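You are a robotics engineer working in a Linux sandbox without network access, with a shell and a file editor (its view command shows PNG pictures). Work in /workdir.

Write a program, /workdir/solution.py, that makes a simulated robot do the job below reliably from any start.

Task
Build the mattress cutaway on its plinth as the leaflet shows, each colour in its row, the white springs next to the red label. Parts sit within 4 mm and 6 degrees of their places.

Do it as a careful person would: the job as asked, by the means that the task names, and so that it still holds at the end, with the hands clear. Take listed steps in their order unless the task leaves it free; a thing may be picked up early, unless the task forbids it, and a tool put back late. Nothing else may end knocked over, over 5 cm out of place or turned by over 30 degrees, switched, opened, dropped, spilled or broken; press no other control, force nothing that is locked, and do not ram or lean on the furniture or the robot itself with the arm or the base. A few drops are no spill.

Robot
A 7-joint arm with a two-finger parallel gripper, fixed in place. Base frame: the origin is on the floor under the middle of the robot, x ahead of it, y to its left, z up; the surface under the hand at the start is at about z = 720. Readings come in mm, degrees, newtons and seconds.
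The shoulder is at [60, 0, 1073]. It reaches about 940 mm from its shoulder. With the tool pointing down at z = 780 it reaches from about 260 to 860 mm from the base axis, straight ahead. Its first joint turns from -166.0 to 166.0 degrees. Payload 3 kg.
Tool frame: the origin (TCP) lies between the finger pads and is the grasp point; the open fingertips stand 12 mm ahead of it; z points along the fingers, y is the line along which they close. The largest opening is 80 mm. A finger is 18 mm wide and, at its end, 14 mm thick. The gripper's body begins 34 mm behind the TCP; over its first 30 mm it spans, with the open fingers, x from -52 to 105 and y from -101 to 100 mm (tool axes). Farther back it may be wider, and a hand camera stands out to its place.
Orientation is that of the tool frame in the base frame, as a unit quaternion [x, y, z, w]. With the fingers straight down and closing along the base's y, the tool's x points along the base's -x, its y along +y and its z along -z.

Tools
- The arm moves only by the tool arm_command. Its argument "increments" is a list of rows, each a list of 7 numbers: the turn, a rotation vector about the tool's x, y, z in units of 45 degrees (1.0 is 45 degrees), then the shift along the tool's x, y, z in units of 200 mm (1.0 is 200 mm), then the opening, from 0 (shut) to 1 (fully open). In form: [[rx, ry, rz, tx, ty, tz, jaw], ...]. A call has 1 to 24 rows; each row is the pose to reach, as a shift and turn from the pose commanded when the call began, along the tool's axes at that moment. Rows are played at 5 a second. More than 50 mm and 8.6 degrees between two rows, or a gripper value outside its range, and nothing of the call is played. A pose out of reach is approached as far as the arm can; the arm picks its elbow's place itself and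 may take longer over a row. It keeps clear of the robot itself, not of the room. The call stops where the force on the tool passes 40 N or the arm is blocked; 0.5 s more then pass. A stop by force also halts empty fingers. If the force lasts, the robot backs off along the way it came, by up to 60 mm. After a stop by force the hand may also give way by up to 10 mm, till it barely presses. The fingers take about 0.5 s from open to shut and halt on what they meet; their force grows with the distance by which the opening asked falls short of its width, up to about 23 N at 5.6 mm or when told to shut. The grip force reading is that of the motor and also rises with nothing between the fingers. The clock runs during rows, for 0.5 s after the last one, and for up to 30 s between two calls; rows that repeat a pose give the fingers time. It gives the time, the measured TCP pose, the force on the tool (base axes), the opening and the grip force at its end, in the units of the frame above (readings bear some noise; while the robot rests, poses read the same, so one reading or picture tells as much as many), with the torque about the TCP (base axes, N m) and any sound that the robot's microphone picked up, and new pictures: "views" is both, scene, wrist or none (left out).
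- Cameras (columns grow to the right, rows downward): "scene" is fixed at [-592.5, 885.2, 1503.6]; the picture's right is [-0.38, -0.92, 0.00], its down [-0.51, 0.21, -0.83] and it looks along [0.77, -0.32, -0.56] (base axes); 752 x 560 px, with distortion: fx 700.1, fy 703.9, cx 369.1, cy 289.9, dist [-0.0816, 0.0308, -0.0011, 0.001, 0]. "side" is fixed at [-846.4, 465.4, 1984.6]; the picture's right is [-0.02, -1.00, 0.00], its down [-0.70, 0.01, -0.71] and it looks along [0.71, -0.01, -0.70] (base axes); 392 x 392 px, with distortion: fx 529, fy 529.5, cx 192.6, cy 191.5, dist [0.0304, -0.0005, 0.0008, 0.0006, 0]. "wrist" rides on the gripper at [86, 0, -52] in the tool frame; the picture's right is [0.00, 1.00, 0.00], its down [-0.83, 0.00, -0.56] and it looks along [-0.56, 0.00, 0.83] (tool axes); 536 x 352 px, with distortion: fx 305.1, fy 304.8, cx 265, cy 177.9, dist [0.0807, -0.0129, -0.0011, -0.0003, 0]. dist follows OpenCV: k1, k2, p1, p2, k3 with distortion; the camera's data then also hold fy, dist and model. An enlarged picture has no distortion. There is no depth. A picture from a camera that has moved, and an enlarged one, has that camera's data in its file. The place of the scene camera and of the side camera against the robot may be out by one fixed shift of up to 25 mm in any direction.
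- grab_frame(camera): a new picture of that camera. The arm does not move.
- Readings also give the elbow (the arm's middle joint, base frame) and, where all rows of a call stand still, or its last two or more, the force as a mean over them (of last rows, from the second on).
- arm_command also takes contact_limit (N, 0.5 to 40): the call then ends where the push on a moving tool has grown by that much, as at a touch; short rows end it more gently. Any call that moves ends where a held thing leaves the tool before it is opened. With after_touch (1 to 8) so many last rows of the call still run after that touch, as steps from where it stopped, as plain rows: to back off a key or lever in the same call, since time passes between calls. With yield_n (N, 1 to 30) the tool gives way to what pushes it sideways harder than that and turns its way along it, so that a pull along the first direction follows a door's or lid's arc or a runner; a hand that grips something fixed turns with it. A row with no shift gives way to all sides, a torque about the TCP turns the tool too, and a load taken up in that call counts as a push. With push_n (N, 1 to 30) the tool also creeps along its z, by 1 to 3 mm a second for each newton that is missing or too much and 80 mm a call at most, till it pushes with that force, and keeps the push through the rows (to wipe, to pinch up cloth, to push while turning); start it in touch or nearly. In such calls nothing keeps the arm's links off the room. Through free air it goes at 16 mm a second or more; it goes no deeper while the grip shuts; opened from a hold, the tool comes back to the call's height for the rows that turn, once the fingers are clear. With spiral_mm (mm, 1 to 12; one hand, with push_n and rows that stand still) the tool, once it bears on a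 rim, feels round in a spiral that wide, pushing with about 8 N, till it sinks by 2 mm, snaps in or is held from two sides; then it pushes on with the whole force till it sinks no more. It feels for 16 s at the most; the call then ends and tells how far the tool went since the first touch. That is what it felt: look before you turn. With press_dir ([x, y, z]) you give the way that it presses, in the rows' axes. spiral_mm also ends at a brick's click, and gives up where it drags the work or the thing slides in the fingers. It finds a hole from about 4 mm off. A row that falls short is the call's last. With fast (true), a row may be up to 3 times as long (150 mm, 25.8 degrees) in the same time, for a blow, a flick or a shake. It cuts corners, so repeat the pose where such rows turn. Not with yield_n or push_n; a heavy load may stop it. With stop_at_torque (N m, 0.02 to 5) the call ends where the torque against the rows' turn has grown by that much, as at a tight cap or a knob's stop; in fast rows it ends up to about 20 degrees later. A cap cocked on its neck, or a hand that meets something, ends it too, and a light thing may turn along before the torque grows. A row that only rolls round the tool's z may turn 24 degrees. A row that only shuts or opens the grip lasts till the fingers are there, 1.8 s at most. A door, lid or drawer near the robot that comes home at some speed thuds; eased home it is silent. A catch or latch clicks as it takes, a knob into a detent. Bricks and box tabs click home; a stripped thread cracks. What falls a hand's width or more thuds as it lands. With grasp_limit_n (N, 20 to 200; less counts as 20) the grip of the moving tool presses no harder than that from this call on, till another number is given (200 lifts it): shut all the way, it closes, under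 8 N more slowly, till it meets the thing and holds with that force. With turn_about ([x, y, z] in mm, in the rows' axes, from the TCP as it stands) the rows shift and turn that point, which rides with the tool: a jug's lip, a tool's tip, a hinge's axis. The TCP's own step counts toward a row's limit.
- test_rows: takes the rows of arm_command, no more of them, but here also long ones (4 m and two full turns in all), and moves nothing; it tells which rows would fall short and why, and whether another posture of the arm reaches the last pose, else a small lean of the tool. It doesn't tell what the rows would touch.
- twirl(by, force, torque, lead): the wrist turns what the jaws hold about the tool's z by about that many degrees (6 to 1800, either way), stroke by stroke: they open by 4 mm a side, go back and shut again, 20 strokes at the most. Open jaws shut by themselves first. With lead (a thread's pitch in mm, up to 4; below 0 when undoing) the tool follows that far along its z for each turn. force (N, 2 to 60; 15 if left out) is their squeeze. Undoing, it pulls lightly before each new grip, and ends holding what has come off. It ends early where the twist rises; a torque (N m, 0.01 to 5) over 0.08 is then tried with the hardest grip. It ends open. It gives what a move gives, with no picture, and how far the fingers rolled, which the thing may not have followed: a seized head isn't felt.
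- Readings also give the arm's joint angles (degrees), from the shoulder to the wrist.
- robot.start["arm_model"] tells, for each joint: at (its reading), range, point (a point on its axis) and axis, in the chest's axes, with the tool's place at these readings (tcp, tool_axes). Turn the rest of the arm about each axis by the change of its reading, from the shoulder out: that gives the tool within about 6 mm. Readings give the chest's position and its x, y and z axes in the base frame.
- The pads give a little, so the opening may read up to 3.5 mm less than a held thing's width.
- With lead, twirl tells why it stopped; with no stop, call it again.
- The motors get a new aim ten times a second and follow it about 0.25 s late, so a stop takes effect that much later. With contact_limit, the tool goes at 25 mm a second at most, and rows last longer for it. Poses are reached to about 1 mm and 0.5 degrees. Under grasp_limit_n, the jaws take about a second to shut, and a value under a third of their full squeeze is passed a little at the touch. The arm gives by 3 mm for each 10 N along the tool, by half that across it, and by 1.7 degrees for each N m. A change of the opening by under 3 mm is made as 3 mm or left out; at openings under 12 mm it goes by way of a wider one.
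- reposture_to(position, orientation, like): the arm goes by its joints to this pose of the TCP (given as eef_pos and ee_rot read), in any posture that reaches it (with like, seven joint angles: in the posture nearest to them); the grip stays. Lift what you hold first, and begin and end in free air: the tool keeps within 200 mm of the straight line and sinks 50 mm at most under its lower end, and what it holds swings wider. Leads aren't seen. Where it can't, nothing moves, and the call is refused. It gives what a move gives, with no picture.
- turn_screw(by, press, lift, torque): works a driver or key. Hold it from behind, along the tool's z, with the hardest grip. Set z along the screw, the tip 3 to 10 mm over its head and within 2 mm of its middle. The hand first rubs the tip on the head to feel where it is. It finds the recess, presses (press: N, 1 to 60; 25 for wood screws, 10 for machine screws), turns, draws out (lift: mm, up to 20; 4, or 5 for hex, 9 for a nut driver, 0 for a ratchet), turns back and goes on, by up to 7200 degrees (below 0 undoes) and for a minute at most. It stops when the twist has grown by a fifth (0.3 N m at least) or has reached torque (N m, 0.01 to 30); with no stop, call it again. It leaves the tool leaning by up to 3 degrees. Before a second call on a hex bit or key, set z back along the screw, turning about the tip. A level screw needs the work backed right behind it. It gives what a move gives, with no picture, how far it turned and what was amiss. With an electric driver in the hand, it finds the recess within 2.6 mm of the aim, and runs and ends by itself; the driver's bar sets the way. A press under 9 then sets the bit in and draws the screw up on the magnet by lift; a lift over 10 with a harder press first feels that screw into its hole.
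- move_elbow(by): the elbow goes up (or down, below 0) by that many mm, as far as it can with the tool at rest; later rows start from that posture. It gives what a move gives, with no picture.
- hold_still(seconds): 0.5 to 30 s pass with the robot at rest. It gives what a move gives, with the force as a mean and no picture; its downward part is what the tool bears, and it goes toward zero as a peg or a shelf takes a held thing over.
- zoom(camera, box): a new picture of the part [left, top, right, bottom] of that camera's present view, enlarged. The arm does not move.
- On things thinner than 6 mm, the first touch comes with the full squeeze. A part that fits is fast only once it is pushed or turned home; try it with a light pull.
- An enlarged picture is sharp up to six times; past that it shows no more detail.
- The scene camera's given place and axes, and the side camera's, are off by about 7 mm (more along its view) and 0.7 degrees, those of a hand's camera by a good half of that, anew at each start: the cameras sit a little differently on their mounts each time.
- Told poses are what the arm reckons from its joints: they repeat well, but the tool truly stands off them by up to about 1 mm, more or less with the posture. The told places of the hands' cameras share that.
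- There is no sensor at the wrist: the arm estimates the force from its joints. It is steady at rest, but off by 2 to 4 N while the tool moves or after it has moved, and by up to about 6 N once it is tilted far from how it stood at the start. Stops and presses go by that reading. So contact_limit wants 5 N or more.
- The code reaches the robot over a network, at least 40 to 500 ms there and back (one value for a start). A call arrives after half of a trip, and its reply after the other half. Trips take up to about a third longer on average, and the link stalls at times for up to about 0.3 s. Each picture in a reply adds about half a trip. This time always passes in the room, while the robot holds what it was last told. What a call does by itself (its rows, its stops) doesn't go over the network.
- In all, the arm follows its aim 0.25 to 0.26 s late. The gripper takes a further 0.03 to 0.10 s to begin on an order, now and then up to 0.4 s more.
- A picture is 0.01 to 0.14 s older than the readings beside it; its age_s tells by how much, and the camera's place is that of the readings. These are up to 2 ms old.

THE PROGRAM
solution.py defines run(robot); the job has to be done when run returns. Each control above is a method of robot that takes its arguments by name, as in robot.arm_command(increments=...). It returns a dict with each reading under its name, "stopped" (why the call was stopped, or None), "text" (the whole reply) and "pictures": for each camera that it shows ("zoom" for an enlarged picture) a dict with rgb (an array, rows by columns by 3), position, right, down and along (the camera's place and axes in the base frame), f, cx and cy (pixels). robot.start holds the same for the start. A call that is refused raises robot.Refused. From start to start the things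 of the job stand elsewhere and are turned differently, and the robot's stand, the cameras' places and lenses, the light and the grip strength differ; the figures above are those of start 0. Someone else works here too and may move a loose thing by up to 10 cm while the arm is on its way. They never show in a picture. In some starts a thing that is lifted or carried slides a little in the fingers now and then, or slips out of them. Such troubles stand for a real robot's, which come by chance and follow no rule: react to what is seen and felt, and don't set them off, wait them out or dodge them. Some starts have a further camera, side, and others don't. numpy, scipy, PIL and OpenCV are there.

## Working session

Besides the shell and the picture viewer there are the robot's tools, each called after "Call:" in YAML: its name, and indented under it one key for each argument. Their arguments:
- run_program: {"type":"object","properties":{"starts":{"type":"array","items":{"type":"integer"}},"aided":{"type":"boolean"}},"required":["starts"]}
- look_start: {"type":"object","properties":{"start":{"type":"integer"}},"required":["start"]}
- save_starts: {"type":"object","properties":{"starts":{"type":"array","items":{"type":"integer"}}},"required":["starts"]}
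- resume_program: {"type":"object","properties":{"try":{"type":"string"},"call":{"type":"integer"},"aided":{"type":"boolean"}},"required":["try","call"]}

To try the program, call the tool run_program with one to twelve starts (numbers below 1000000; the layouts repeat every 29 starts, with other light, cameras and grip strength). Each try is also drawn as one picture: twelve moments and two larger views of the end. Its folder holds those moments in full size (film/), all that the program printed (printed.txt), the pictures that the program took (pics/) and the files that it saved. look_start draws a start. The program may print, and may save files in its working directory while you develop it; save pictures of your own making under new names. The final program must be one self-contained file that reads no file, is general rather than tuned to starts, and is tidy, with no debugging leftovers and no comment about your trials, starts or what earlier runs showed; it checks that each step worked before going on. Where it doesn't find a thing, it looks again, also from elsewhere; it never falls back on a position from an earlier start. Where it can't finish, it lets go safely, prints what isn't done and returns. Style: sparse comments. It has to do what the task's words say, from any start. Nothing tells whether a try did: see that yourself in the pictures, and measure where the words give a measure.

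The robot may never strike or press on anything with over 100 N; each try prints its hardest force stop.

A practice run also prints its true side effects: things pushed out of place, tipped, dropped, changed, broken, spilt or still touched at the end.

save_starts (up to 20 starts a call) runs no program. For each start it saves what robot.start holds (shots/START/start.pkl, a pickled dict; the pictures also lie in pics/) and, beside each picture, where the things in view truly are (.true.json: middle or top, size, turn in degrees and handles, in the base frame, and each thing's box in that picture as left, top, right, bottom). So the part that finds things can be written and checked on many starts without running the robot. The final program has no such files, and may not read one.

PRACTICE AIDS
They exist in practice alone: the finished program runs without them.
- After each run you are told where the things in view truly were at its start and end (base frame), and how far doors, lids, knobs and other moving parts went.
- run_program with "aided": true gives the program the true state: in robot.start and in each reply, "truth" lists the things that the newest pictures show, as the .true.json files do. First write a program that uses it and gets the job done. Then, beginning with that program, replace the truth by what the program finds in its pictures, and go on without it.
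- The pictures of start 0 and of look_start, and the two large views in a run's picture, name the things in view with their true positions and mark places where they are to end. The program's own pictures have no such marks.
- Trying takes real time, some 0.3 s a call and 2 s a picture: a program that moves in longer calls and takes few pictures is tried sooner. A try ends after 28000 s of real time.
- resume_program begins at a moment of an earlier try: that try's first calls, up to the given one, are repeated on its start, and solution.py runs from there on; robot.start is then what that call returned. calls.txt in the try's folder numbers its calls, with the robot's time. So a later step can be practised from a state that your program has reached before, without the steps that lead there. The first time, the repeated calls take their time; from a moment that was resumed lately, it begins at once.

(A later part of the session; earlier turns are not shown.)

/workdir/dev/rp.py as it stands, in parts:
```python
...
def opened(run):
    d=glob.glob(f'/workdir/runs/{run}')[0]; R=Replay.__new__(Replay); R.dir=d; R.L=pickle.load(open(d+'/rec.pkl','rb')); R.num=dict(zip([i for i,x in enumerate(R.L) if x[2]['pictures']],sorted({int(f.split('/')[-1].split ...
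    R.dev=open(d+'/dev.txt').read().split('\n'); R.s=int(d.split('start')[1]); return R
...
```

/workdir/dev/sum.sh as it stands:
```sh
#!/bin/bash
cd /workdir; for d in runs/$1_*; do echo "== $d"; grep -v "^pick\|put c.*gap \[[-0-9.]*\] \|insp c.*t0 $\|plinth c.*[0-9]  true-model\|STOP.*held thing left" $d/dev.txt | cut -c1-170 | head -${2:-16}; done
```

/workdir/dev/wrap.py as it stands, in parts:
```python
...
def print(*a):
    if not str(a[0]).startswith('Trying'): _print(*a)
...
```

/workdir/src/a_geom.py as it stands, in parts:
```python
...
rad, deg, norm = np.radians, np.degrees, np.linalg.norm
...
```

Call:
run_program:
  starts: [206,212,190,191,192,193,194,195,196,197,198,199]
  aided: true

```text
start 206: the program ran to its end; ended at 898 s after 424 calls; force stops 0; side effects: none; picture: runs/021_start206/film.png
truly, at the start (base frame, mm): sample plinth middle [453.0, 297.0, 736.0], turned 29.0 degrees; pocket spring middle [415.0, 606.0, 762.0], turned -11.0 degrees; pocket spring middle [338.0, 669.0, 762.0], turned -22.0 degrees; pocket spring middle [555.0, 514.0, 762.0], turned 1.0 degrees; pocket spring middle [321.0, 490.0, 762.0], turned 124.0 degrees; pocket spring middle [488.0, 603.0, 762.0], turned -106.0 degrees; pocket spring middle [473.0, 518.0, 762.0], turned 135.0 degrees; pocket spring middle [575.0, 616.0, 762.0], turned 70.0 degrees; pocket spring middle [313.0, 590.0, 762.0], turned 22.0 degrees; pocket spring middle [436.0, 699.0, 762.0], turned 68.0 degrees; foam edge rail middle [454.0, -216.0, 762.0], turned 31.0 degrees; foam edge rail middle [615.0, -225.0, 762.0], turned 97.0 degrees; foam strip middle [390.0, 27.0, 731.0], turned -89.0 degrees; foam strip middle [505.0, 21.0, 731.0], turned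 -75.0 degrees; foam strip middle [311.0, -18.0, 731.0], turned -90.0 degrees; quilted top panel middle [694.0, -51.0, 738.0], turned -108.0 degrees
truly, at the end (base frame, mm): sample plinth middle [453.0, 297.0, 736.0], turned 29.0 degrees; pocket spring middle [431.0, 223.0, 784.0], turned -133.0 degrees; pocket spring middle [480.0, 250.0, 784.0], turned -69.0 degrees; pocket spring middle [526.0, 277.0, 784.0], turned -18.0 degrees; pocket spring middle [427.0, 344.0, 784.0], turned 46.0 degrees; pocket spring middle [380.0, 319.0, 784.0], turned -38.0 degrees; pocket spring middle [474.0, 369.0, 784.0], turned 50.0 degrees; foam edge rail middle [538.0, 342.0, 784.0], turned -152.0 degrees; foam edge rail middle [370.0, 251.0, 784.0], turned -151.0 degrees; foam strip middle [480.0, 249.0, 838.0], turned -151.0 degrees; foam strip middle [455.0, 297.0, 838.0], turned -152.0 degrees; foam strip middle [427.0, 344.0, 838.0], turned -151.0 degrees; quilted top panel middle [441.0, 321.0, 867.0], turned -151.0 degrees; mattress cutaway leaflet middle [748.0, 310.0, 853.0], turned -90.0 degrees
The cutaway is built.
calls 425 robot s 897 cpu 50

start 212: the program ran to its end; ended at 788 s after 303 calls; force stops 0; side effects: none; picture: runs/021_start212/film.png
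truly, at the start (base frame, mm): sample plinth middle [491.0, 172.0, 736.0], turned 178.0 degrees; pocket spring middle [517.0, 547.0, 762.0], turned -87.0 degrees; pocket spring middle [372.0, 625.0, 762.0], turned 136.0 degrees; pocket spring middle [595.0, 417.0, 762.0], turned 106.0 degrees; pocket spring middle [399.0, 369.0, 762.0], turned -99.0 degrees; pocket spring middle [618.0, 611.0, 762.0], turned 84.0 degrees; pocket spring middle [515.0, 407.0, 762.0], turned -86.0 degrees; pocket spring middle [587.0, 494.0, 762.0], turned 109.0 degrees; pocket spring middle [388.0, 515.0, 762.0], turned 40.0 degrees; pocket spring middle [471.0, 668.0, 762.0], turned 67.0 degrees; foam edge rail middle [423.0, -237.0, 762.0], turned -97.0 degrees; foam edge rail middle [682.0, -183.0, 762.0], turned -110.0 degrees; foam strip middle [445.0, -59.0, 731.0], turned -90.0 degrees; foam strip middle [535.0, -68.0, 731.0], turned -101.0 degrees; foam strip middle [354.0, -58.0, 731.0], turned 98.0 degrees; quilted top panel middle [747.0, -42.0, 738.0], turned 8.0 degrees
truly, at the end (base frame, mm): sample plinth middle [491.0, 172.0, 736.0], turned 178.0 degrees; pocket spring middle [439.0, 228.0, 784.0], turned -143.0 degrees; pocket spring middle [548.0, 223.0, 784.0], turned 165.0 degrees; pocket spring middle [494.0, 227.0, 784.0], turned 62.0 degrees; pocket spring middle [544.0, 116.0, 784.0], turned 35.0 degrees; pocket spring middle [436.0, 121.0, 784.0], turned -51.0 degrees; pocket spring middle [489.0, 118.0, 784.0], turned 7.0 degrees; foam edge rail middle [588.0, 169.0, 784.0], turned -2.0 degrees; foam edge rail middle [396.0, 176.0, 784.0], turned -2.0 degrees; foam strip middle [494.0, 226.0, 838.0], turned 178.0 degrees; foam strip middle [492.0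, 173.0, 838.0], turned 178.0 degrees; foam strip middle [490.0, 118.0, 838.0], turned -2.0 degrees; quilted top panel middle [491.0, 145.0, 867.0], turned -2.0 degrees; mattress cutaway leaflet middle [776.0, 267.0, 853.0], turned -93.0 degrees
The cutaway is built.
calls 304 robot s 786 cpu 50

start 190: the program ran to its end; ended at 1119 s after 441 calls; force stops 0; side effects: none; picture: runs/021_start190/film.png
truly, at the start (base frame, mm): sample plinth middle [417.0, 414.0, 736.0], turned -47.0 degrees; pocket spring middle [224.0, 633.0, 762.0], turned -58.0 degrees; pocket spring middle [48.0, 650.0, 762.0], turned -130.0 degrees; pocket spring middle [375.0, 614.0, 762.0], turned 45.0 degrees; pocket spring middle [194.0, 477.0, 762.0], turned -50.0 degrees; pocket spring middle [262.0, 849.0, 762.0], turned 63.0 degrees; pocket spring middle [263.0, 561.0, 762.0], turned -17.0 degrees; pocket spring middle [282.0, 695.0, 762.0], turned -63.0 degrees; pocket spring middle [114.0, 531.0, 762.0], turned 93.0 degrees; pocket spring middle [140.0, 736.0, 762.0], turned -142.0 degrees; foam edge rail middle [658.0, 74.0, 762.0], turned -45.0 degrees; foam edge rail middle [745.0, 69.0, 762.0], turned -65.0 degrees; foam strip middle [580.0, 209.0, 731.0], turned -40.0 degrees; foam strip middle [685.0, 300.0, 731.0], turned -35.0 degrees; foam strip middle [506.0, 143.0, 731.0], turned -51.0 degrees; quilted top panel middle [783.0, 430.0, 738.0], turned 117.0 degrees
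truly, at the end (base frame, mm): sample plinth middle [416.0, 414.0, 736.0], turned -47.0 degrees; pocket spring middle [339.0, 418.0, 784.0], turned -83.0 degrees; pocket spring middle [414.0, 338.0, 784.0], turned -89.0 degrees; pocket spring middle [375.0, 378.0, 784.0], turned 2.0 degrees; foam edge rail middle [480.0, 343.0, 784.0], turned -47.0 degrees; foam edge rail middle [351.0, 484.0, 784.0], turned -47.0 degrees; foam strip middle [377.0, 377.0, 838.0], turned -47.0 degrees; foam strip middle [416.0, 413.0, 838.0], turned -47.0 degrees; foam strip middle [461.0, 463.0, 838.0], turned -55.0 degrees; quilted top panel middle [436.0, 432.0, 867.0], turned 133.0 degrees; mattress cutaway leaflet middle [534.0, 698.0, 853.0], turned -39.0 degrees
The cutaway is built.
calls 442 robot s 1117 cpu 60

start 191: the program ran to its end; ended at 846 s after 316 calls; force stops 0; side effects: none; picture: runs/021_start191/film.png
truly, at the start (base frame, mm): sample plinth middle [491.0, 388.0, 736.0], turned 170.0 degrees; pocket spring middle [250.0, 572.0, 762.0], turned -19.0 degrees; pocket spring middle [124.0, 579.0, 762.0], turned 20.0 degrees; pocket spring middle [364.0, 567.0, 762.0], turned 126.0 degrees; pocket spring middle [277.0, 307.0, 762.0], turned 0.0 degrees; pocket spring middle [363.0, 741.0, 762.0], turned 54.0 degrees; pocket spring middle [247.0, 447.0, 762.0], turned -24.0 degrees; pocket spring middle [311.0, 684.0, 762.0], turned 100.0 degrees; pocket spring middle [196.0, 510.0, 762.0], turned 88.0 degrees; pocket spring middle [187.0, 634.0, 762.0], turned 171.0 degrees; foam edge rail middle [776.0, -29.0, 762.0], turned -123.0 degrees; foam edge rail middle [915.0, 172.0, 762.0], turned 164.0 degrees; foam strip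 middle [643.0, 123.0, 731.0], turned -45.0 degrees; foam strip middle [712.0, 183.0, 731.0], turned -48.0 degrees; foam strip middle [592.0, 74.0, 731.0], turned -46.0 degrees; quilted top panel middle [788.0, 287.0, 738.0], turned -44.0 degrees
truly, at the end (base frame, mm): sample plinth middle [491.0, 388.0, 736.0], turned 170.0 degrees; pocket spring middle [482.0, 334.0, 784.0], turned 136.0 degrees; pocket spring middle [429.0, 344.0, 784.0], turned 127.0 degrees; pocket spring middle [537.0, 326.0, 784.0], turned 74.0 degrees; foam edge rail middle [586.0, 371.0, 784.0], turned -10.0 degrees; foam edge rail middle [397.0, 404.0, 784.0], turned 170.0 degrees; foam strip middle [500.0, 442.0, 838.0], turned -10.0 degrees; foam strip middle [491.0, 390.0, 838.0], turned -10.0 degrees; foam strip middle [482.0, 336.0, 838.0], turned -10.0 degrees; quilted top panel middle [487.0, 363.0, 867.0], turned -10.0 degrees; mattress cutaway leaflet middle [643.0, 615.0, 853.0], turned -45.0 degrees
The cutaway is built.
calls 317 robot s 844 cpu 53

start 192: the program ran to its end; ended at 950 s after 411 calls; force stops 0; side effects: none; picture: runs/021_start192/film.png
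truly, at the start (base frame, mm): sample plinth middle [342.0, 542.0, 736.0], turned -71.0 degrees; pocket spring middle [110.0, 717.0, 762.0], turned 155.0 degrees; pocket spring middle [-27.0, 692.0, 762.0], turned 52.0 degrees; pocket spring middle [230.0, 717.0, 762.0], turned 90.0 degrees; pocket spring middle [99.0, 587.0, 762.0], turned 165.0 degrees; pocket spring middle [233.0, 841.0, 762.0], turned 126.0 degrees; pocket spring middle [167.0, 645.0, 762.0], turned -53.0 degrees; pocket spring middle [162.0, 793.0, 762.0], turned 19.0 degrees; pocket spring middle [22.0, 626.0, 762.0], turned 19.0 degrees; pocket spring middle [18.0, 752.0, 762.0], turned -135.0 degrees; foam edge rail middle [687.0, 168.0, 762.0], turned -166.0 degrees; foam edge rail middle [830.0, 331.0, 762.0], turned 164.0 degrees; foam strip middle [493.0, 282.0, 731.0], turned -41.0 degrees; foam strip middle [559.0, 349.0, 731.0], turned -41.0 degrees; foam strip middle [445.0, 203.0, 731.0], turned -37.0 degrees; quilted top panel middle [713.0, 447.0, 738.0], turned 29.0 degrees
truly, at the end (base frame, mm): sample plinth middle [342.0, 542.0, 736.0], turned -71.0 degrees; pocket spring middle [310.0, 473.0, 784.0], turned 175.0 degrees; pocket spring middle [274.0, 576.0, 784.0], turned -21.0 degrees; pocket spring middle [290.0, 525.0, 784.0], turned 83.0 degrees; pocket spring middle [340.0, 542.0, 784.0], turned -133.0 degrees; pocket spring middle [358.0, 492.0, 784.0], turned -35.0 degrees; foam edge rail middle [310.0, 633.0, 784.0], turned -71.0 degrees; foam edge rail middle [372.0, 452.0, 784.0], turned 109.0 degrees; foam strip middle [290.0, 524.0, 838.0], turned -71.0 degrees; foam strip middle [342.0, 542.0, 838.0], turned -71.0 degrees; foam strip middle [392.0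, 560.0, 838.0], turned -71.0 degrees; quilted top panel middle [367.0, 551.0, 867.0], turned 109.0 degrees; mattress cutaway leaflet middle [513.0, 738.0, 853.0], turned -44.0 degrees
The cutaway is built.
calls 412 robot s 948 cpu 52

start 193: the program ran to its end; ended at 756 s after 313 calls; force stops 0; side effects: none; picture: runs/021_start193/film.png
truly, at the start (base frame, mm): sample plinth middle [588.0, 115.0, 736.0], turned -4.0 degrees; pocket spring middle [552.0, 347.0, 762.0], turned -93.0 degrees; pocket spring middle [443.0, 517.0, 762.0], turned 103.0 degrees; pocket spring middle [706.0, 274.0, 762.0], turned 62.0 degrees; pocket spring middle [486.0, 262.0, 762.0], turned 85.0 degrees; pocket spring middle [654.0, 506.0, 762.0], turned 112.0 degrees; pocket spring middle [579.0, 272.0, 762.0], turned -78.0 degrees; pocket spring middle [631.0, 403.0, 762.0], turned -16.0 degrees; pocket spring middle [486.0, 420.0, 762.0], turned 46.0 degrees; pocket spring middle [540.0, 515.0, 762.0], turned 39.0 degrees; foam edge rail middle [539.0, -337.0, 762.0], turned 101.0 degrees; foam edge rail middle [734.0, -368.0, 762.0], turned -139.0 degrees; foam strip middle [553.0, -163.0, 731.0], turned -98.0 degrees; foam strip middle [644.0, -123.0, 731.0], turned -90.0 degrees; foam strip middle [469.0, -179.0, 731.0], turned -88.0 degrees; quilted top panel middle [811.0, -169.0, 738.0], turned -141.0 degrees
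truly, at the end (base frame, mm): sample plinth middle [588.0, 115.0, 736.0], turned -4.0 degrees; pocket spring middle [534.0, 116.0, 784.0], turned -22.0 degrees; pocket spring middle [591.0, 169.0, 784.0], turned -66.0 degrees; pocket spring middle [537.0, 172.0, 784.0], turned -29.0 degrees; pocket spring middle [644.0, 165.0, 784.0], turned -50.0 degrees; foam edge rail middle [491.0, 122.0, 784.0], turned 176.0 degrees; foam edge rail middle [683.0, 109.0, 784.0], turned -4.0 degrees; foam strip middle [583.0, 61.0, 838.0], turned 177.0 degrees; foam strip middle [587.0, 115.0, 838.0], turned 176.0 degrees; foam strip middle [591.0, 169.0, 838.0], turned 176.0 degrees; quilted top panel middle [589.0, 142.0, 867.0], turned 177.0 degrees; mattress cutaway leaflet middle [888.0, 218.0, 853.0], turned -88.0 degrees
The cutaway is built.
calls 314 robot s 755 cpu 50

start 194: the program ran to its end; ended at 1032 s after 453 calls; force stops 0; side effects: none; picture: runs/021_start194/film.png
truly, at the start (base frame, mm): sample plinth middle [495.0, 361.0, 736.0], turned -45.0 degrees; pocket spring middle [305.0, 519.0, 762.0], turned -34.0 degrees; pocket spring middle [104.0, 548.0, 762.0], turned 29.0 degrees; pocket spring middle [400.0, 554.0, 762.0], turned -121.0 degrees; pocket spring middle [240.0, 435.0, 762.0], turned -71.0 degrees; pocket spring middle [284.0, 692.0, 762.0], turned 137.0 degrees; pocket spring middle [353.0, 461.0, 762.0], turned -118.0 degrees; pocket spring middle [339.0, 609.0, 762.0], turned -102.0 degrees; pocket spring middle [232.0, 556.0, 762.0], turned 65.0 degrees; pocket spring middle [172.0, 642.0, 762.0], turned -57.0 degrees; foam edge rail middle [731.0, -13.0, 762.0], turned -58.0 degrees; foam edge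 rail middle [908.0, 102.0, 762.0], turned 50.0 degrees; foam strip middle [638.0, 127.0, 731.0], turned -43.0 degrees; foam strip middle [700.0, 184.0, 731.0], turned -45.0 degrees; foam strip middle [414.0, 207.0, 731.0], turned -38.0 degrees; quilted top panel middle [771.0, 267.0, 738.0], turned -49.0 degrees
truly, at the end (base frame, mm): sample plinth middle [495.0, 360.0, 736.0], turned -45.0 degrees; pocket spring middle [497.0, 283.0, 784.0], turned -149.0 degrees; pocket spring middle [418.0, 361.0, 784.0], turned -6.0 degrees; pocket spring middle [456.0, 323.0, 784.0], turned -118.0 degrees; foam edge rail middle [428.0, 428.0, 784.0], turned -45.0 degrees; foam edge rail middle [563.0, 292.0, 784.0], turned -45.0 degrees; foam strip middle [457.0, 323.0, 838.0], turned -45.0 degrees; foam strip middle [495.0, 360.0, 838.0], turned -45.0 degrees; foam strip middle [534.0, 398.0, 838.0], turned -45.0 degrees; quilted top panel middle [514.0, 379.0, 867.0], turned -45.0 degrees; mattress cutaway leaflet middle [631.0, 609.0, 853.0], turned -42.0 degrees
The cutaway is built.
calls 454 robot s 1031 cpu 62

start 195: the program ran to its end; ended at 778 s after 312 calls; force stops 0; side effects: none; picture: runs/021_start195/film.png
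truly, at the start (base frame, mm): sample plinth middle [373.0, 411.0, 736.0], turned -81.0 degrees; pocket spring middle [170.0, 681.0, 762.0], turned -46.0 degrees; pocket spring middle [15.0, 606.0, 762.0], turned -133.0 degrees; pocket spring middle [309.0, 650.0, 762.0], turned 59.0 degrees; pocket spring middle [128.0, 476.0, 762.0], turned 134.0 degrees; pocket spring middle [157.0, 766.0, 762.0], turned 144.0 degrees; pocket spring middle [205.0, 604.0, 762.0], turned -56.0 degrees; pocket spring middle [259.0, 779.0, 762.0], turned 64.0 degrees; pocket spring middle [114.0, 570.0, 762.0], turned 56.0 degrees; pocket spring middle [80.0, 655.0, 762.0], turned -61.0 degrees; foam edge rail middle [639.0, -19.0, 762.0], turned 122.0 degrees; foam edge rail middle [777.0, 253.0, 762.0], turned 116.0 degrees; foam strip middle [533.0, 167.0, 731.0], turned -45.0 degrees; foam strip middle [625.0, 202.0, 731.0], turned -54.0 degrees; foam strip middle [498.0, 88.0, 731.0], turned -40.0 degrees; quilted top panel middle [732.0, 391.0, 738.0], turned -138.0 degrees
truly, at the end (base frame, mm): sample plinth middle [373.0, 411.0, 736.0], turned -81.0 degrees; pocket spring middle [328.0, 349.0, 784.0], turned -33.0 degrees; pocket spring middle [313.0, 458.0, 784.0], turned 146.0 degrees; pocket spring middle [319.0, 403.0, 784.0], turned 105.0 degrees; pocket spring middle [425.0, 420.0, 784.0], turned -40.0 degrees; pocket spring middle [417.0, 473.0, 784.0], turned 15.0 degrees; pocket spring middle [434.0, 367.0, 784.0], turned -126.0 degrees; foam edge rail middle [358.0, 506.0, 784.0], turned -81.0 degrees; foam edge rail middle [387.0, 317.0, 784.0], turned 99.0 degrees; foam strip middle [320.0, 402.0, 838.0], turned -81.0 degrees; foam strip middle [373.0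, 411.0, 838.0], turned -81.0 degrees; foam strip middle [426.0, 420.0, 838.0], turned -81.0 degrees; quilted top panel middle [399.0, 416.0, 867.0], turned 99.0 degrees; mattress cutaway leaflet middle [533.0, 645.0, 853.0], turned -43.0 degrees
The cutaway is built.
calls 313 robot s 776 cpu 51

start 196: the program ran to its end; ended at 784 s after 343 calls; force stops 0; side effects: none; picture: runs/021_start196/film.png
truly, at the start (base frame, mm): sample plinth middle [479.0, 412.0, 736.0], turned -49.0 degrees; pocket spring middle [219.0, 531.0, 762.0], turned -17.0 degrees; pocket spring middle [82.0, 625.0, 762.0], turned -42.0 degrees; pocket spring middle [345.0, 593.0, 762.0], turned 138.0 degrees; pocket spring middle [244.0, 447.0, 762.0], turned 129.0 degrees; pocket spring middle [230.0, 714.0, 762.0], turned -73.0 degrees; pocket spring middle [311.0, 509.0, 762.0], turned 16.0 degrees; pocket spring middle [317.0, 679.0, 762.0], turned 12.0 degrees; pocket spring middle [250.0, 615.0, 762.0], turned 20.0 degrees; pocket spring middle [114.0, 557.0, 762.0], turned 137.0 degrees; foam edge rail middle [695.0, 27.0, 762.0], turned -34.0 degrees; foam edge rail middle [852.0, 123.0, 762.0], turned -23.0 degrees; foam strip middle [615.0, 167.0, 731.0], turned -47.0 degrees; foam strip middle [662.0, 235.0, 731.0], turned -40.0 degrees; foam strip middle [499.0, 153.0, 731.0], turned -42.0 degrees; quilted top panel middle [830.0, 360.0, 738.0], turned -163.0 degrees
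truly, at the end (base frame, mm): sample plinth middle [479.0, 412.0, 736.0], turned -49.0 degrees; pocket spring middle [438.0, 377.0, 784.0], turned -49.0 degrees; pocket spring middle [474.0, 336.0, 784.0], turned -2.0 degrees; pocket spring middle [402.0, 418.0, 784.0], turned 118.0 degrees; foam edge rail middle [416.0, 486.0, 784.0], turned -49.0 degrees; foam edge rail middle [541.0, 341.0, 784.0], turned -49.0 degrees; foam strip middle [438.0, 377.0, 838.0], turned -49.0 degrees; foam strip middle [477.0, 412.0, 838.0], turned -49.0 degrees; foam strip middle [525.0, 456.0, 838.0], turned -56.0 degrees; quilted top panel middle [498.0, 430.0, 867.0], turned -49.0 degrees; mattress cutaway leaflet middle [567.0, 664.0, 853.0], turned -41.0 degrees
The cutaway is built.
calls 344 robot s 783 cpu 55

start 197: the program ran to its end; ended at 726 s after 319 calls; force stops 0; side effects: none; picture: runs/021_start197/film.png
truly, at the start (base frame, mm): sample plinth middle [406.0, 374.0, 736.0], turned -37.0 degrees; pocket spring middle [131.0, 539.0, 762.0], turned -43.0 degrees; pocket spring middle [18.0, 565.0, 762.0], turned -29.0 degrees; pocket spring middle [311.0, 561.0, 762.0], turned 56.0 degrees; pocket spring middle [161.0, 391.0, 762.0], turned -102.0 degrees; pocket spring middle [300.0, 726.0, 762.0], turned 122.0 degrees; pocket spring middle [215.0, 451.0, 762.0], turned 109.0 degrees; pocket spring middle [264.0, 647.0, 762.0], turned 21.0 degrees; pocket spring middle [103.0, 464.0, 762.0], turned 105.0 degrees; pocket spring middle [207.0, 715.0, 762.0], turned 40.0 degrees; foam edge rail middle [681.0, 19.0, 762.0], turned -52.0 degrees; foam edge rail middle [871.0, 123.0, 762.0], turned 125.0 degrees; foam strip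 middle [557.0, 136.0, 731.0], turned -49.0 degrees; foam strip middle [623.0, 187.0, 731.0], turned -46.0 degrees; foam strip middle [511.0, 65.0, 731.0], turned -45.0 degrees; quilted top panel middle [778.0, 254.0, 738.0], turned 99.0 degrees
truly, at the end (base frame, mm): sample plinth middle [406.0, 374.0, 736.0], turned -37.0 degrees; pocket spring middle [330.0, 364.0, 784.0], turned -69.0 degrees; pocket spring middle [417.0, 298.0, 784.0], turned -162.0 degrees; pocket spring middle [372.0, 331.0, 784.0], turned 81.0 degrees; foam edge rail middle [329.0, 432.0, 784.0], turned -36.0 degrees; foam edge rail middle [482.0, 317.0, 784.0], turned 143.0 degrees; foam strip middle [372.0, 330.0, 838.0], turned -36.0 degrees; foam strip middle [405.0, 374.0, 838.0], turned -36.0 degrees; foam strip middle [437.0, 418.0, 838.0], turned -36.0 degrees; quilted top panel middle [422.0, 396.0, 867.0], turned 143.0 degrees; mattress cutaway leaflet middle [558.0, 611.0, 853.0], turned -44.0 degrees
The cutaway is built.
calls 320 robot s 726 cpu 57

start 198: the program ran to its end; ended at 787 s after 308 calls; force stops 0; side effects: none; picture: runs/021_start198/film.png
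truly, at the start (base frame, mm): sample plinth middle [503.0, 454.0, 736.0], turned -49.0 degrees; pocket spring middle [228.0, 605.0, 762.0], turned -25.0 degrees; pocket spring middle [134.0, 599.0, 762.0], turned -49.0 degrees; pocket spring middle [403.0, 629.0, 762.0], turned -28.0 degrees; pocket spring middle [363.0, 361.0, 762.0], turned 132.0 degrees; pocket spring middle [265.0, 782.0, 762.0], turned 2.0 degrees; pocket spring middle [331.0, 578.0, 762.0], turned 159.0 degrees; pocket spring middle [333.0, 728.0, 762.0], turned 49.0 degrees; pocket spring middle [262.0, 486.0, 762.0], turned 73.0 degrees; pocket spring middle [214.0, 702.0, 762.0], turned 126.0 degrees; foam edge rail middle [820.0, 86.0, 762.0], turned 80.0 degrees; foam edge rail middle [913.0, 226.0, 762.0], turned -149.0 degrees; foam strip middle [631.0, 221.0, 731.0], turned -44.0 degrees; foam strip middle [690.0, 272.0, 731.0], turned -41.0 degrees; foam strip middle [488.0, 225.0, 731.0], turned 136.0 degrees; quilted top panel middle [826.0, 380.0, 738.0], turned 47.0 degrees
truly, at the end (base frame, mm): sample plinth middle [503.0, 454.0, 736.0], turned -49.0 degrees; pocket spring middle [499.0, 378.0, 784.0], turned 31.0 degrees; pocket spring middle [427.0, 461.0, 784.0], turned -85.0 degrees; pocket spring middle [462.0, 419.0, 784.0], turned 60.0 degrees; foam edge rail middle [441.0, 527.0, 784.0], turned 131.0 degrees; foam edge rail middle [566.0, 382.0, 784.0], turned 131.0 degrees; foam strip middle [462.0, 418.0, 838.0], turned -49.0 degrees; foam strip middle [503.0, 454.0, 838.0], turned -48.0 degrees; foam strip middle [544.0, 489.0, 838.0], turned 131.0 degrees; quilted top panel middle [523.0, 472.0, 867.0], turned 131.0 degrees; mattress cutaway leaflet middle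 [582.0, 704.0, 853.0], turned -40.0 degrees
The cutaway is built.
calls 309 robot s 785 cpu 50

start 199: the program ran to its end; ended at 709 s after 295 calls; force stops 0; side effects: none; picture: runs/021_start199/film.png
truly, at the start (base frame, mm): sample plinth middle [448.0, 348.0, 736.0], turned -125.0 degrees; pocket spring middle [238.0, 568.0, 762.0], turned -52.0 degrees; pocket spring middle [99.0, 572.0, 762.0], turned 56.0 degrees; pocket spring middle [398.0, 533.0, 762.0], turned 159.0 degrees; pocket spring middle [242.0, 397.0, 762.0], turned -118.0 degrees; pocket spring middle [299.0, 733.0, 762.0], turned 10.0 degrees; pocket spring middle [293.0, 511.0, 762.0], turned -163.0 degrees; pocket spring middle [340.0, 610.0, 762.0], turned 49.0 degrees; pocket spring middle [163.0, 529.0, 762.0], turned -46.0 degrees; pocket spring middle [195.0, 637.0, 762.0], turned 109.0 degrees; foam edge rail middle [723.0, -26.0, 762.0], turned -39.0 degrees; foam edge rail middle [939.0, 141.0, 762.0], turned -160.0 degrees; foam strip middle [646.0, 131.0, 731.0], turned -41.0 degrees; foam strip middle [697.0, 190.0, 731.0], turned -45.0 degrees; foam strip middle [550.0, 87.0, 731.0], turned 124.0 degrees; quilted top panel middle [774.0, 267.0, 738.0], turned -45.0 degrees
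truly, at the end (base frame, mm): sample plinth middle [448.0, 348.0, 736.0], turned -125.0 degrees; pocket spring middle [461.0, 272.0, 784.0], turned 1.0 degrees; pocket spring middle [492.0, 317.0, 784.0], turned -83.0 degrees; pocket spring middle [523.0, 361.0, 784.0], turned 61.0 degrees; foam edge rail middle [503.0, 427.0, 784.0], turned 55.0 degrees; foam edge rail middle [393.0, 269.0, 784.0], turned -125.0 degrees; foam strip middle [404.0, 379.0, 838.0], turned -125.0 degrees; foam strip middle [448.0, 348.0, 838.0], turned -125.0 degrees; foam strip middle [492.0, 317.0, 838.0], turned 55.0 degrees; quilted top panel middle [470.0, 332.0, 867.0], turned -125.0 degrees; mattress cutaway leaflet middle [612.0, 585.0, 853.0], turned -46.0 degrees
The cutaway is built.
calls 296 robot s 708 cpu 50
```

```bash
cd /workdir; tail -22 runs/021_start190/dev.txt; echo; tail -16 runs/021_start196/dev.txt; dev/sum.sh 021 14 | grep -v "^survey"
```

```text
  put c319 white  inhand [ 0.  0. -0.] t0 gap [-0.4] tip [-6. -6.]
    insp c323 9 seen [-0.   0.6] TRUE [0.2 0.7 0. ] y0.0 t0 
pick c332 t837 white err [ 0.8 -1.1  0. ] y0.0 t0 w 45.6 30.8 st [72. -0. -0.] str 607 el 1232
  put c337 white  inhand [1. 0. 0.] t0 gap [0.1] tip [-0. -4.]
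    plinth c347 fit-old [-0.3  0. ] y-0.04 share 0.98 n 465  true-model [ 0.6 -0.4  8. ] y0.1 t0
    insp c347 10 seen [-1.5 -0.2] TRUE [-1.6 -0.5  0. ] y0.0 t0 
pick c355 t898 teal err [-0.3  0.4  0. ] y-0.5 t0 w 40.6 3.3 st [111.   0.   0.] str 400 el 1306
  put c360 teal  inhand [1. 0. 2.] t0 gap [2.2] tip [0. 0.]
    plinth c370 fit-old [-0.3  0.1] y-0.01 share 0.97 n 416  true-model [ 0.6 -0.4  8. ] y0.1 t0
    insp c370 11 seen [-0.4 -0.1] TRUE [0.2 0.5 0. ] y0.0 t0 
pick c376 t951 cream err [-0.7  1.2  0. ] y-0.5 t0 w 40.9 2.4 st [120.  -0.   0.] str 618 el 1178
  put c382 cream  inhand [ 1.  0. -0.] t0 gap [-0.2] tip [  0. -16.]
    plinth c392 fit-old [-0.2 -0.1] y-0.02 share 0.99 n 421  true-model [ 0.6 -0.4  8. ] y0.1 t0
    insp c392 12 seen [ 0.8 -0.6] TRUE [ 0.7 -0.7  0. ] y0.0 t0 
pick c400 t1011 pink err [-0.5  0.2  0. ] y0.1 t0 w 40.6 2.0 st [118.   0.  -0.] str 488 el 1273
  put c404 pink  inhand [2. 1. 0.] t0 gap [-0.3] tip [  0. -18.]
    plinth c414 fit-old [-0.3 -0. ] y-0.01 share 0.99 n 400  true-model [ 0.6 -0.4  8. ] y0.1 t0
    insp c414 13 seen [0.4 0.1] TRUE [0.5 0.2 0. ] y0.0 t0 
pick c421 t1071 panel err [-1.2 -0.1  0. ] y-0.3 t0 w 34.0 31.2 st [-3. 30. -2.] str 687 el 1090
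  put c426 panel  inhand [ 1. -0.  0.] t0 gap [0.4] tip [ 0. -0.]
    plinth c437 fit-old [0.  0.2] y-0.08 share 0.90 n 367  true-model [ 0.6 -0.4  8. ] y0.1 t0
    insp c437 14 seen [ 0.3 -0.5] TRUE [ 0.5 -0.1  0. ] y0.0 t0 

pick c256 t583 teal err [-0.   0.5  0. ] y0.1 t0 w 41.3 3.2 st [119.   0.   0.] str 397 el 1309
  put c260 teal  inhand [0. 1. 2.] t0 gap [2.4] tip [0. 0.]
    plinth c271 fit-old [0.2 0.4] y-0.01 share 0.96 n 407  true-model [ 0.6 -0.4  8. ] y0.1 t0
    insp c271 11 seen [-0.2  0. ] TRUE [-0.3  0.6  0. ] y0.0 t0 
pick c277 t633 cream err [0.6 0.1 0. ] y-0.3 t0 w 40.6 2.6 st [119.   0.  -0.] str 571 el 1229
  put c281 cream  inhand [-0.  0.  3.] t0 gap [-0.1] tip [ -0. -16.]
    plinth c292 fit-old [0.1 0.5] y-0.01 share 0.96 n 405  true-model [ 0.6 -0.4  8. ] y0.1 t0
    insp c292 12 seen [-0.5 -0.5] TRUE [-1.4 -0.1  0. ] y0.0 t0 
pick c299 t683 pink err [-0.1 -0.3  0. ] y-0.3 t0 w 40.6 1.9 st [117.  -0.  -0.] str 507 el 1265
  put c304 pink  inhand [0. 0. 1.] t0 gap [-0.6] tip [ -0. -18.]
    plinth c315 fit-old [0.2 0.3] y-0.07 share 0.97 n 389  true-model [ 0.6 -0.4  8. ] y0.1 t0
    insp c315 13 seen [0.3 0.5] TRUE [-0.5  0.1  0. ] y0.0 t0 
pick c322 t740 panel err [-0.3  0.5  0. ] y0.2 t0 w 5.9 30.3 st [-8. 30. -4.] str 696 el 1072
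  put c328 panel  inhand [-1.  1.  0.] t0 gap [-0.8] tip [ 0. -0.]
    plinth c339 fit-old [0.4 0.4] y-0.05 share 0.97 n 390  true-model [ 0.6 -0.4  8. ] y0.1 t0
    insp c339 14 seen [-0.6 -1. ] TRUE [-1.1 -0.9  0. ] y0.0 t0 
== runs/021_start190
  TROUBLE c92 the rail part does not go down [6.3, 13.7, 5.9, 13.4, 12.9, 13.4]
    plinth c108 fit-old [-0.5 -0.5] y-0.35 share 0.90 n 911 MOVED true-model [ 0.6 -0.4  8. ] y0.1 t0
  TROUBLE c160 stopped in row 8: the held thing left the tool; the commanded pose is now the measured one 
  FOLLOW c171 new green [284. 697. 762.]
  SEARCH c171 lacks [] new [('green', array([284., 697., 762.]), 0, '[ 0.9 -1.6  0. ] y0.0 t0')]
  put c232 blue  inhand [0. 1. 6.] t-1 gap [5.3, 5.4, 5.4, 5.1, 5.2, 5.1] tip [ 8. -8.]
== runs/021_start191
  TROUBLE c197 the fingers did not close on the white part 
  FOLLOW c206 white [364. 567. 762.] -> gone
  FOLLOW c206 new white [277. 601. 762.]
  SEARCH c206 lacks [] new [('white', array([277., 601., 762.]), 0, '[-1.4  0.3  0. ] y0.0 t0')]
    plinth c226 fit-old [-0.2  1.3] y0.09 share 0.94 n 465 MOVED true-model [0.6 1.4 8. ] y-0.4 t0
== runs/021_start192
  put c140 green  inhand [ 1. -1.  5.] t1 gap [5.2, 5.2, 5.1, 5.2, 5.5, 5.3] tip [-0. -0.]
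  put c243 blue  inhand [-0.  0.  4.] t-1 gap [4.0, 4.0, 3.7, 3.8, 3.8, 3.6] tip [-0. -4.]
== runs/021_start193
  FOLLOW c127 blue [654. 506. 762.] -> gone
  FOLLOW c127 new blue [619. 553. 762.]
  TROUBLE c127 the blue part is no longer where it was 
== runs/021_start194
  put c72 rail  inhand [-1. -1.  5.] t0 gap [5.6, 13.5, 5.6, 5.6, 5.6, 5.8] tip [0. 0.]
  put c177 green  inhand [-1.  0.  6.] t0 gap [6.2, 6.2, 6.1, 6.2, 6.2, 6.1] tip [0. 0.]
  put c246 blue  inhand [ 0. -0.  5.] t0 gap [4.6, 4.5, 4.5, 4.4, 4.5, 4.5] tip [-8. -8.]
  TROUBLE c328 stopped in row 6: the held thing left the tool; the commanded pose is now the measured one 
  FOLLOW c340 new white [399. 554. 762.]
  SEARCH c340 lacks [] new [('white', array([399., 554., 762.]), 0, '[0.  0.5 0. ] y0.0 t0')]
  TROUBLE c389 stopped in row 4: the held thing left the tool; the commanded pose is now the measured one 
== runs/021_start195
== runs/021_start196
  put c122 green  inhand [ 0. -0.  5.] t1 gap [4.9, 4.9, 4.9, 4.8, 4.9, 4.9] tip [0. 0.]
== runs/021_start197
  TROUBLE c121 the fingers did not close on the blue part 
  FOLLOW c130 blue [215. 451. 762.] -> gone
  FOLLOW c130 new blue [278. 491. 762.]
  SEARCH c130 lacks [] new [('blue', array([278., 491., 762.]), 0, '[-0.  -0.2  0. ] y0.0 t0')]
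== runs/021_start198
    plinth c304 fit-old [0.6 1. ] y0.07 share 0.97 n 392 MOVED true-model [-0.2 -1.7  8. ] y-0.2 t0
== runs/021_start199
== runs/021_start206
  put c125 green  inhand [1. 0. 5.] t0 gap [5.2, 5.3, 5.4, 5.5, 5.5, 5.4] tip [ 0. -0.]
  put c200 blue  inhand [-2.  0.  4.] t0 gap [4.0, 4.3, 4.3, 4.1, 4.4, 4.0] tip [ 8. -8.]
  FOLLOW c214 white [417. 606. 762.] -> gone
  FOLLOW c214 new white [438. 661. 762.]
  TROUBLE c311 stopped in row 10: the held thing left the tool; the commanded pose is now the measured one 
    NUDGE c339 11 (array([-1.3,  2.2]), np.float64(0.1), '[-0.3  3.3  0. ] y0.0 t0') True
== runs/021_start212
    plinth c299 fit-old [0.3 1.2] y0.05 share 0.99 n 379 MOVED true-model [0.9 1.3 8. ] y0.2 t0
```

View /workdir/runs/021_start196/film.png

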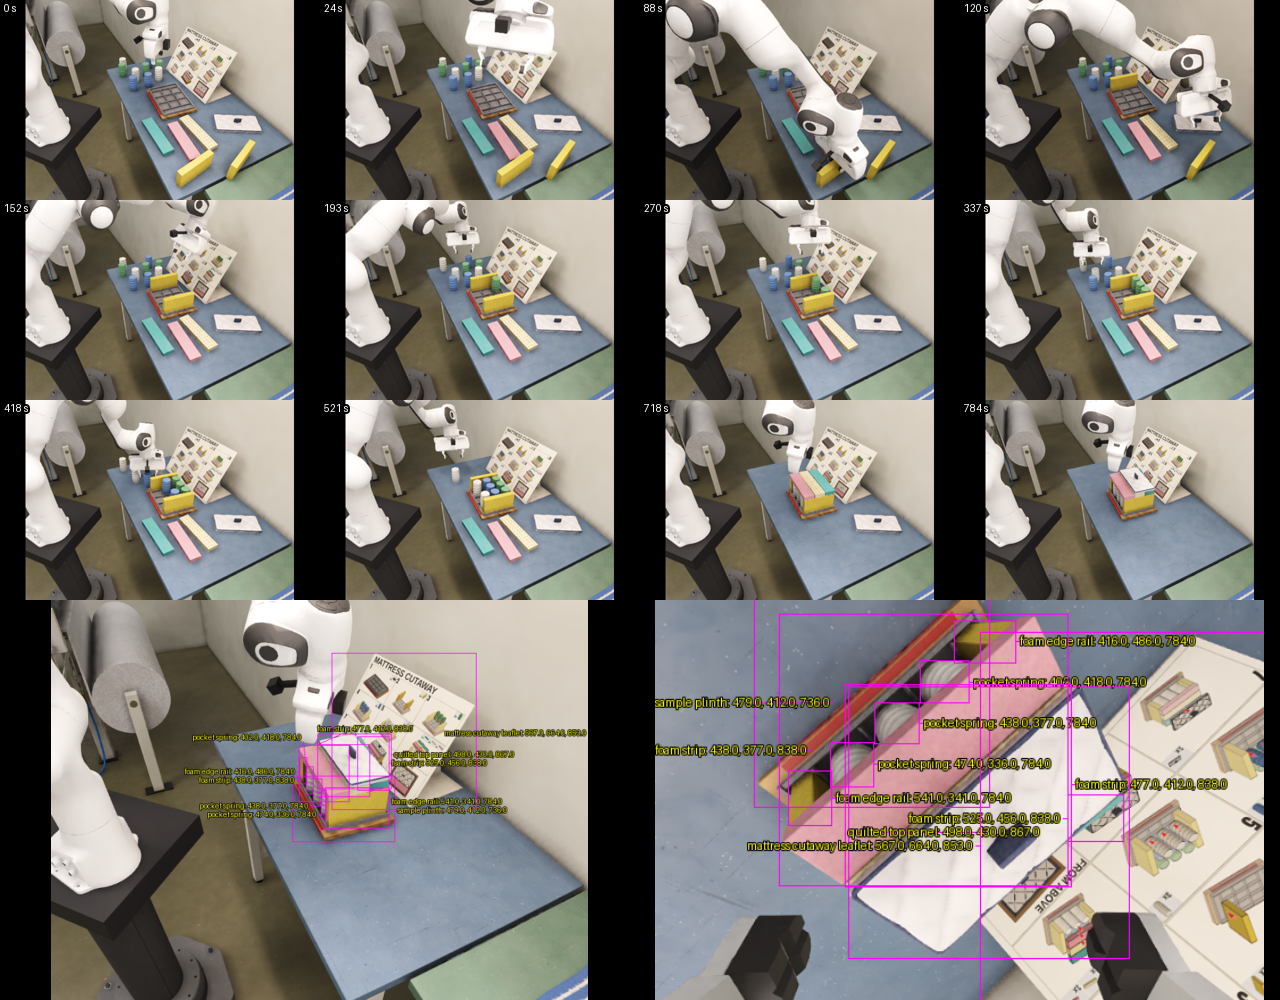

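```bash
cd /workdir/dev; cat > t16.py <<'E'
from rp import *
import sys
for run,p in (('021_start196',(520,450)),('021_start190',(458,455))):
    R=opened(run); last=None
    for i,(n,k,r) in enumerate(R.L):
        if r.get('pictures') and r.get('truth') and i>len(R.L)-95:
            L=[t for t in r['truth'] if 'strip' in t['name'] and norm(np.array(t['centre'][:2])-p)<25]
            print(i,[(t['centre'],t['yaw'],t['tilt']) for t in L], np.round(r.get('eef_pos',[0])))
E
python3 t16.py; cat rec.py
```

```text
250 [] [444. 332. 986.]
253 [] [465. 185. 900.]
258 [([519.0, 448.0, 871.0], -49.0, 0)] [520. 449. 882.]
264 [([520.0, 448.0, 838.0], -49.0, 0)] [ 448.  448. 1010.]
266 [([520.0, 448.0, 838.0], -49.0, 0)] [356. 339. 964.]
269 [([520.0, 448.0, 838.0], -49.0, 0)] [ 478.  339. 1002.]
271 [([520.0, 448.0, 838.0], -49.0, 0)] [444. 332. 997.]
274 [([520.0, 448.0, 838.0], -49.0, 0)] [626. 265. 899.]
279 [([520.0, 448.0, 838.0], -49.0, 0)] [474. 409. 889.]
285 [([520.0, 448.0, 838.0], -49.0, 0)] [ 448.  449. 1010.]
287 [([520.0, 448.0, 838.0], -49.0, 0)] [356. 339. 964.]
290 [([520.0, 448.0, 838.0], -49.0, 0)] [ 478.  339. 1002.]
292 [([520.0, 448.0, 838.0], -49.0, 0)] [444. 332. 997.]
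295 [([520.0, 448.0, 838.0], -49.0, 0)] [582. 202. 899.]
301 [([520.0, 448.0, 838.0], -49.0, 0)] [432. 372. 889.]
308 [([520.0, 448.0, 838.0], -49.0, 0)] [ 448.  448. 1010.]
310 [([520.0, 448.0, 838.0], -49.0, 0)] [356. 338. 964.]
313 [([520.0, 448.0, 838.0], -49.0, 0)] [ 478.  339. 1003.]
315 [([520.0, 448.0, 838.0], -49.0, 0)] [444. 332. 996.]
318 [([520.0, 448.0, 838.0], -49.0, 0)] [783. 371. 896.]
325 [([525.0, 456.0, 838.0], -56.0, 0)] [499. 431. 915.]
332 [([525.0, 456.0, 838.0], -56.0, 0)] [ 448.  448. 1026.]
334 [([525.0, 456.0, 838.0], -56.0, 0)] [356. 338. 972.]
337 [([525.0, 456.0, 838.0], -56.0, 0)] [ 478.  338. 1010.]
339 [([525.0, 456.0, 838.0], -56.0, 0)] [ 444.  332. 1004.]
341 [([525.0, 456.0, 838.0], -56.0, 0)] [0]
342 [([525.0, 456.0, 838.0], -56.0, 0)] [0]
343 [([525.0, 456.0, 838.0], -56.0, 0)] [0]
350 [] [472. 179. 899.]
358 [([456.0, 451.0, 871.0], -47.0, 0)] [455. 452. 882.]
364 [([456.0, 451.0, 838.0], -47.0, 0)] [ 383.  449. 1010.]
366 [([456.0, 451.0, 838.0], -47.0, 0)] [ 482.  383. 1002.]
368 [([456.0, 451.0, 838.0], -47.0, 0)] [ 421.  341. 1002.]
370 [([456.0, 451.0, 838.0], -47.0, 0)] [388. 331. 997.]
373 [([456.0, 451.0, 838.0], -47.0, 0)] [646. 328. 899.]
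379 [([456.0, 451.0, 838.0], -47.0, 0)] [411. 410. 888.]
386 [([456.0, 451.0, 838.0], -47.0, 0)] [ 384.  449. 1010.]
388 [([456.0, 451.0, 838.0], -47.0, 0)] [ 483.  383. 1002.]
390 [([456.0, 451.0, 838.0], -47.0, 0)] [ 421.  341. 1002.]
392 [([456.0, 451.0, 838.0], -47.0, 0)] [388. 331. 996.]
397 [([456.0, 451.0, 838.0], -47.0, 0)] [544. 240. 899.]
402 [([456.0, 451.0, 838.0], -47.0, 0)] [372. 372. 889.]
408 [([456.0, 451.0, 838.0], -47.0, 0)] [ 384.  450. 1010.]
410 [([456.0, 451.0, 838.0], -47.0, 0)] [ 483.  383. 1002.]
412 [([456.0, 451.0, 838.0], -47.0, 0)] [ 422.  341. 1002.]
414 [([456.0, 451.0, 838.0], -47.0, 0)] [388. 331. 997.]
417 [([456.0, 451.0, 838.0], -47.0, 0)] [735. 432. 895.]
424 [([461.0, 463.0, 838.0], -55.0, 0)] [436. 433. 915.]
430 [([461.0, 463.0, 838.0], -55.0, 0)] [ 451.  447. 1025.]
433 [([461.0, 463.0, 838.0], -55.0, 0)] [ 483.  383. 1010.]
435 [([461.0, 463.0, 838.0], -55.0, 0)] [ 422.  342. 1009.]
437 [([461.0, 463.0, 838.0], -55.0, 0)] [ 388.  331. 1004.]
439 [([461.0, 463.0, 838.0], -55.0, 0)] [0]
440 [([461.0, 463.0, 838.0], -55.0, 0)] [0]
441 [([461.0, 463.0, 838.0], -55.0, 0)] [0]
import pickle,sys,glob,numpy as np
def load(r):
    d=glob.glob(f'/workdir/runs/{r}*')[0]; return d,pickle.load(open(d+'/rec.pkl','rb'))
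if __name__=='__main__':
    d,L=load(sys.argv[1])
    for i in range(int(sys.argv[2]),min(len(L),int(sys.argv[3])+1)):
        n,k,r=L[i]; print(i,len(k.get('increments',[])),{a:b for a,b in k.items() if a!='increments'} or '',r.get('time_s'),r.get('eef_pos'),'F',r.get('ft_force'),'w',r.get('width'),r.get('finger_force'),'q',np.round(r.get('joint angles',[])).astype(int).tolist(),(r.get('stopped') or '')[:70])
```

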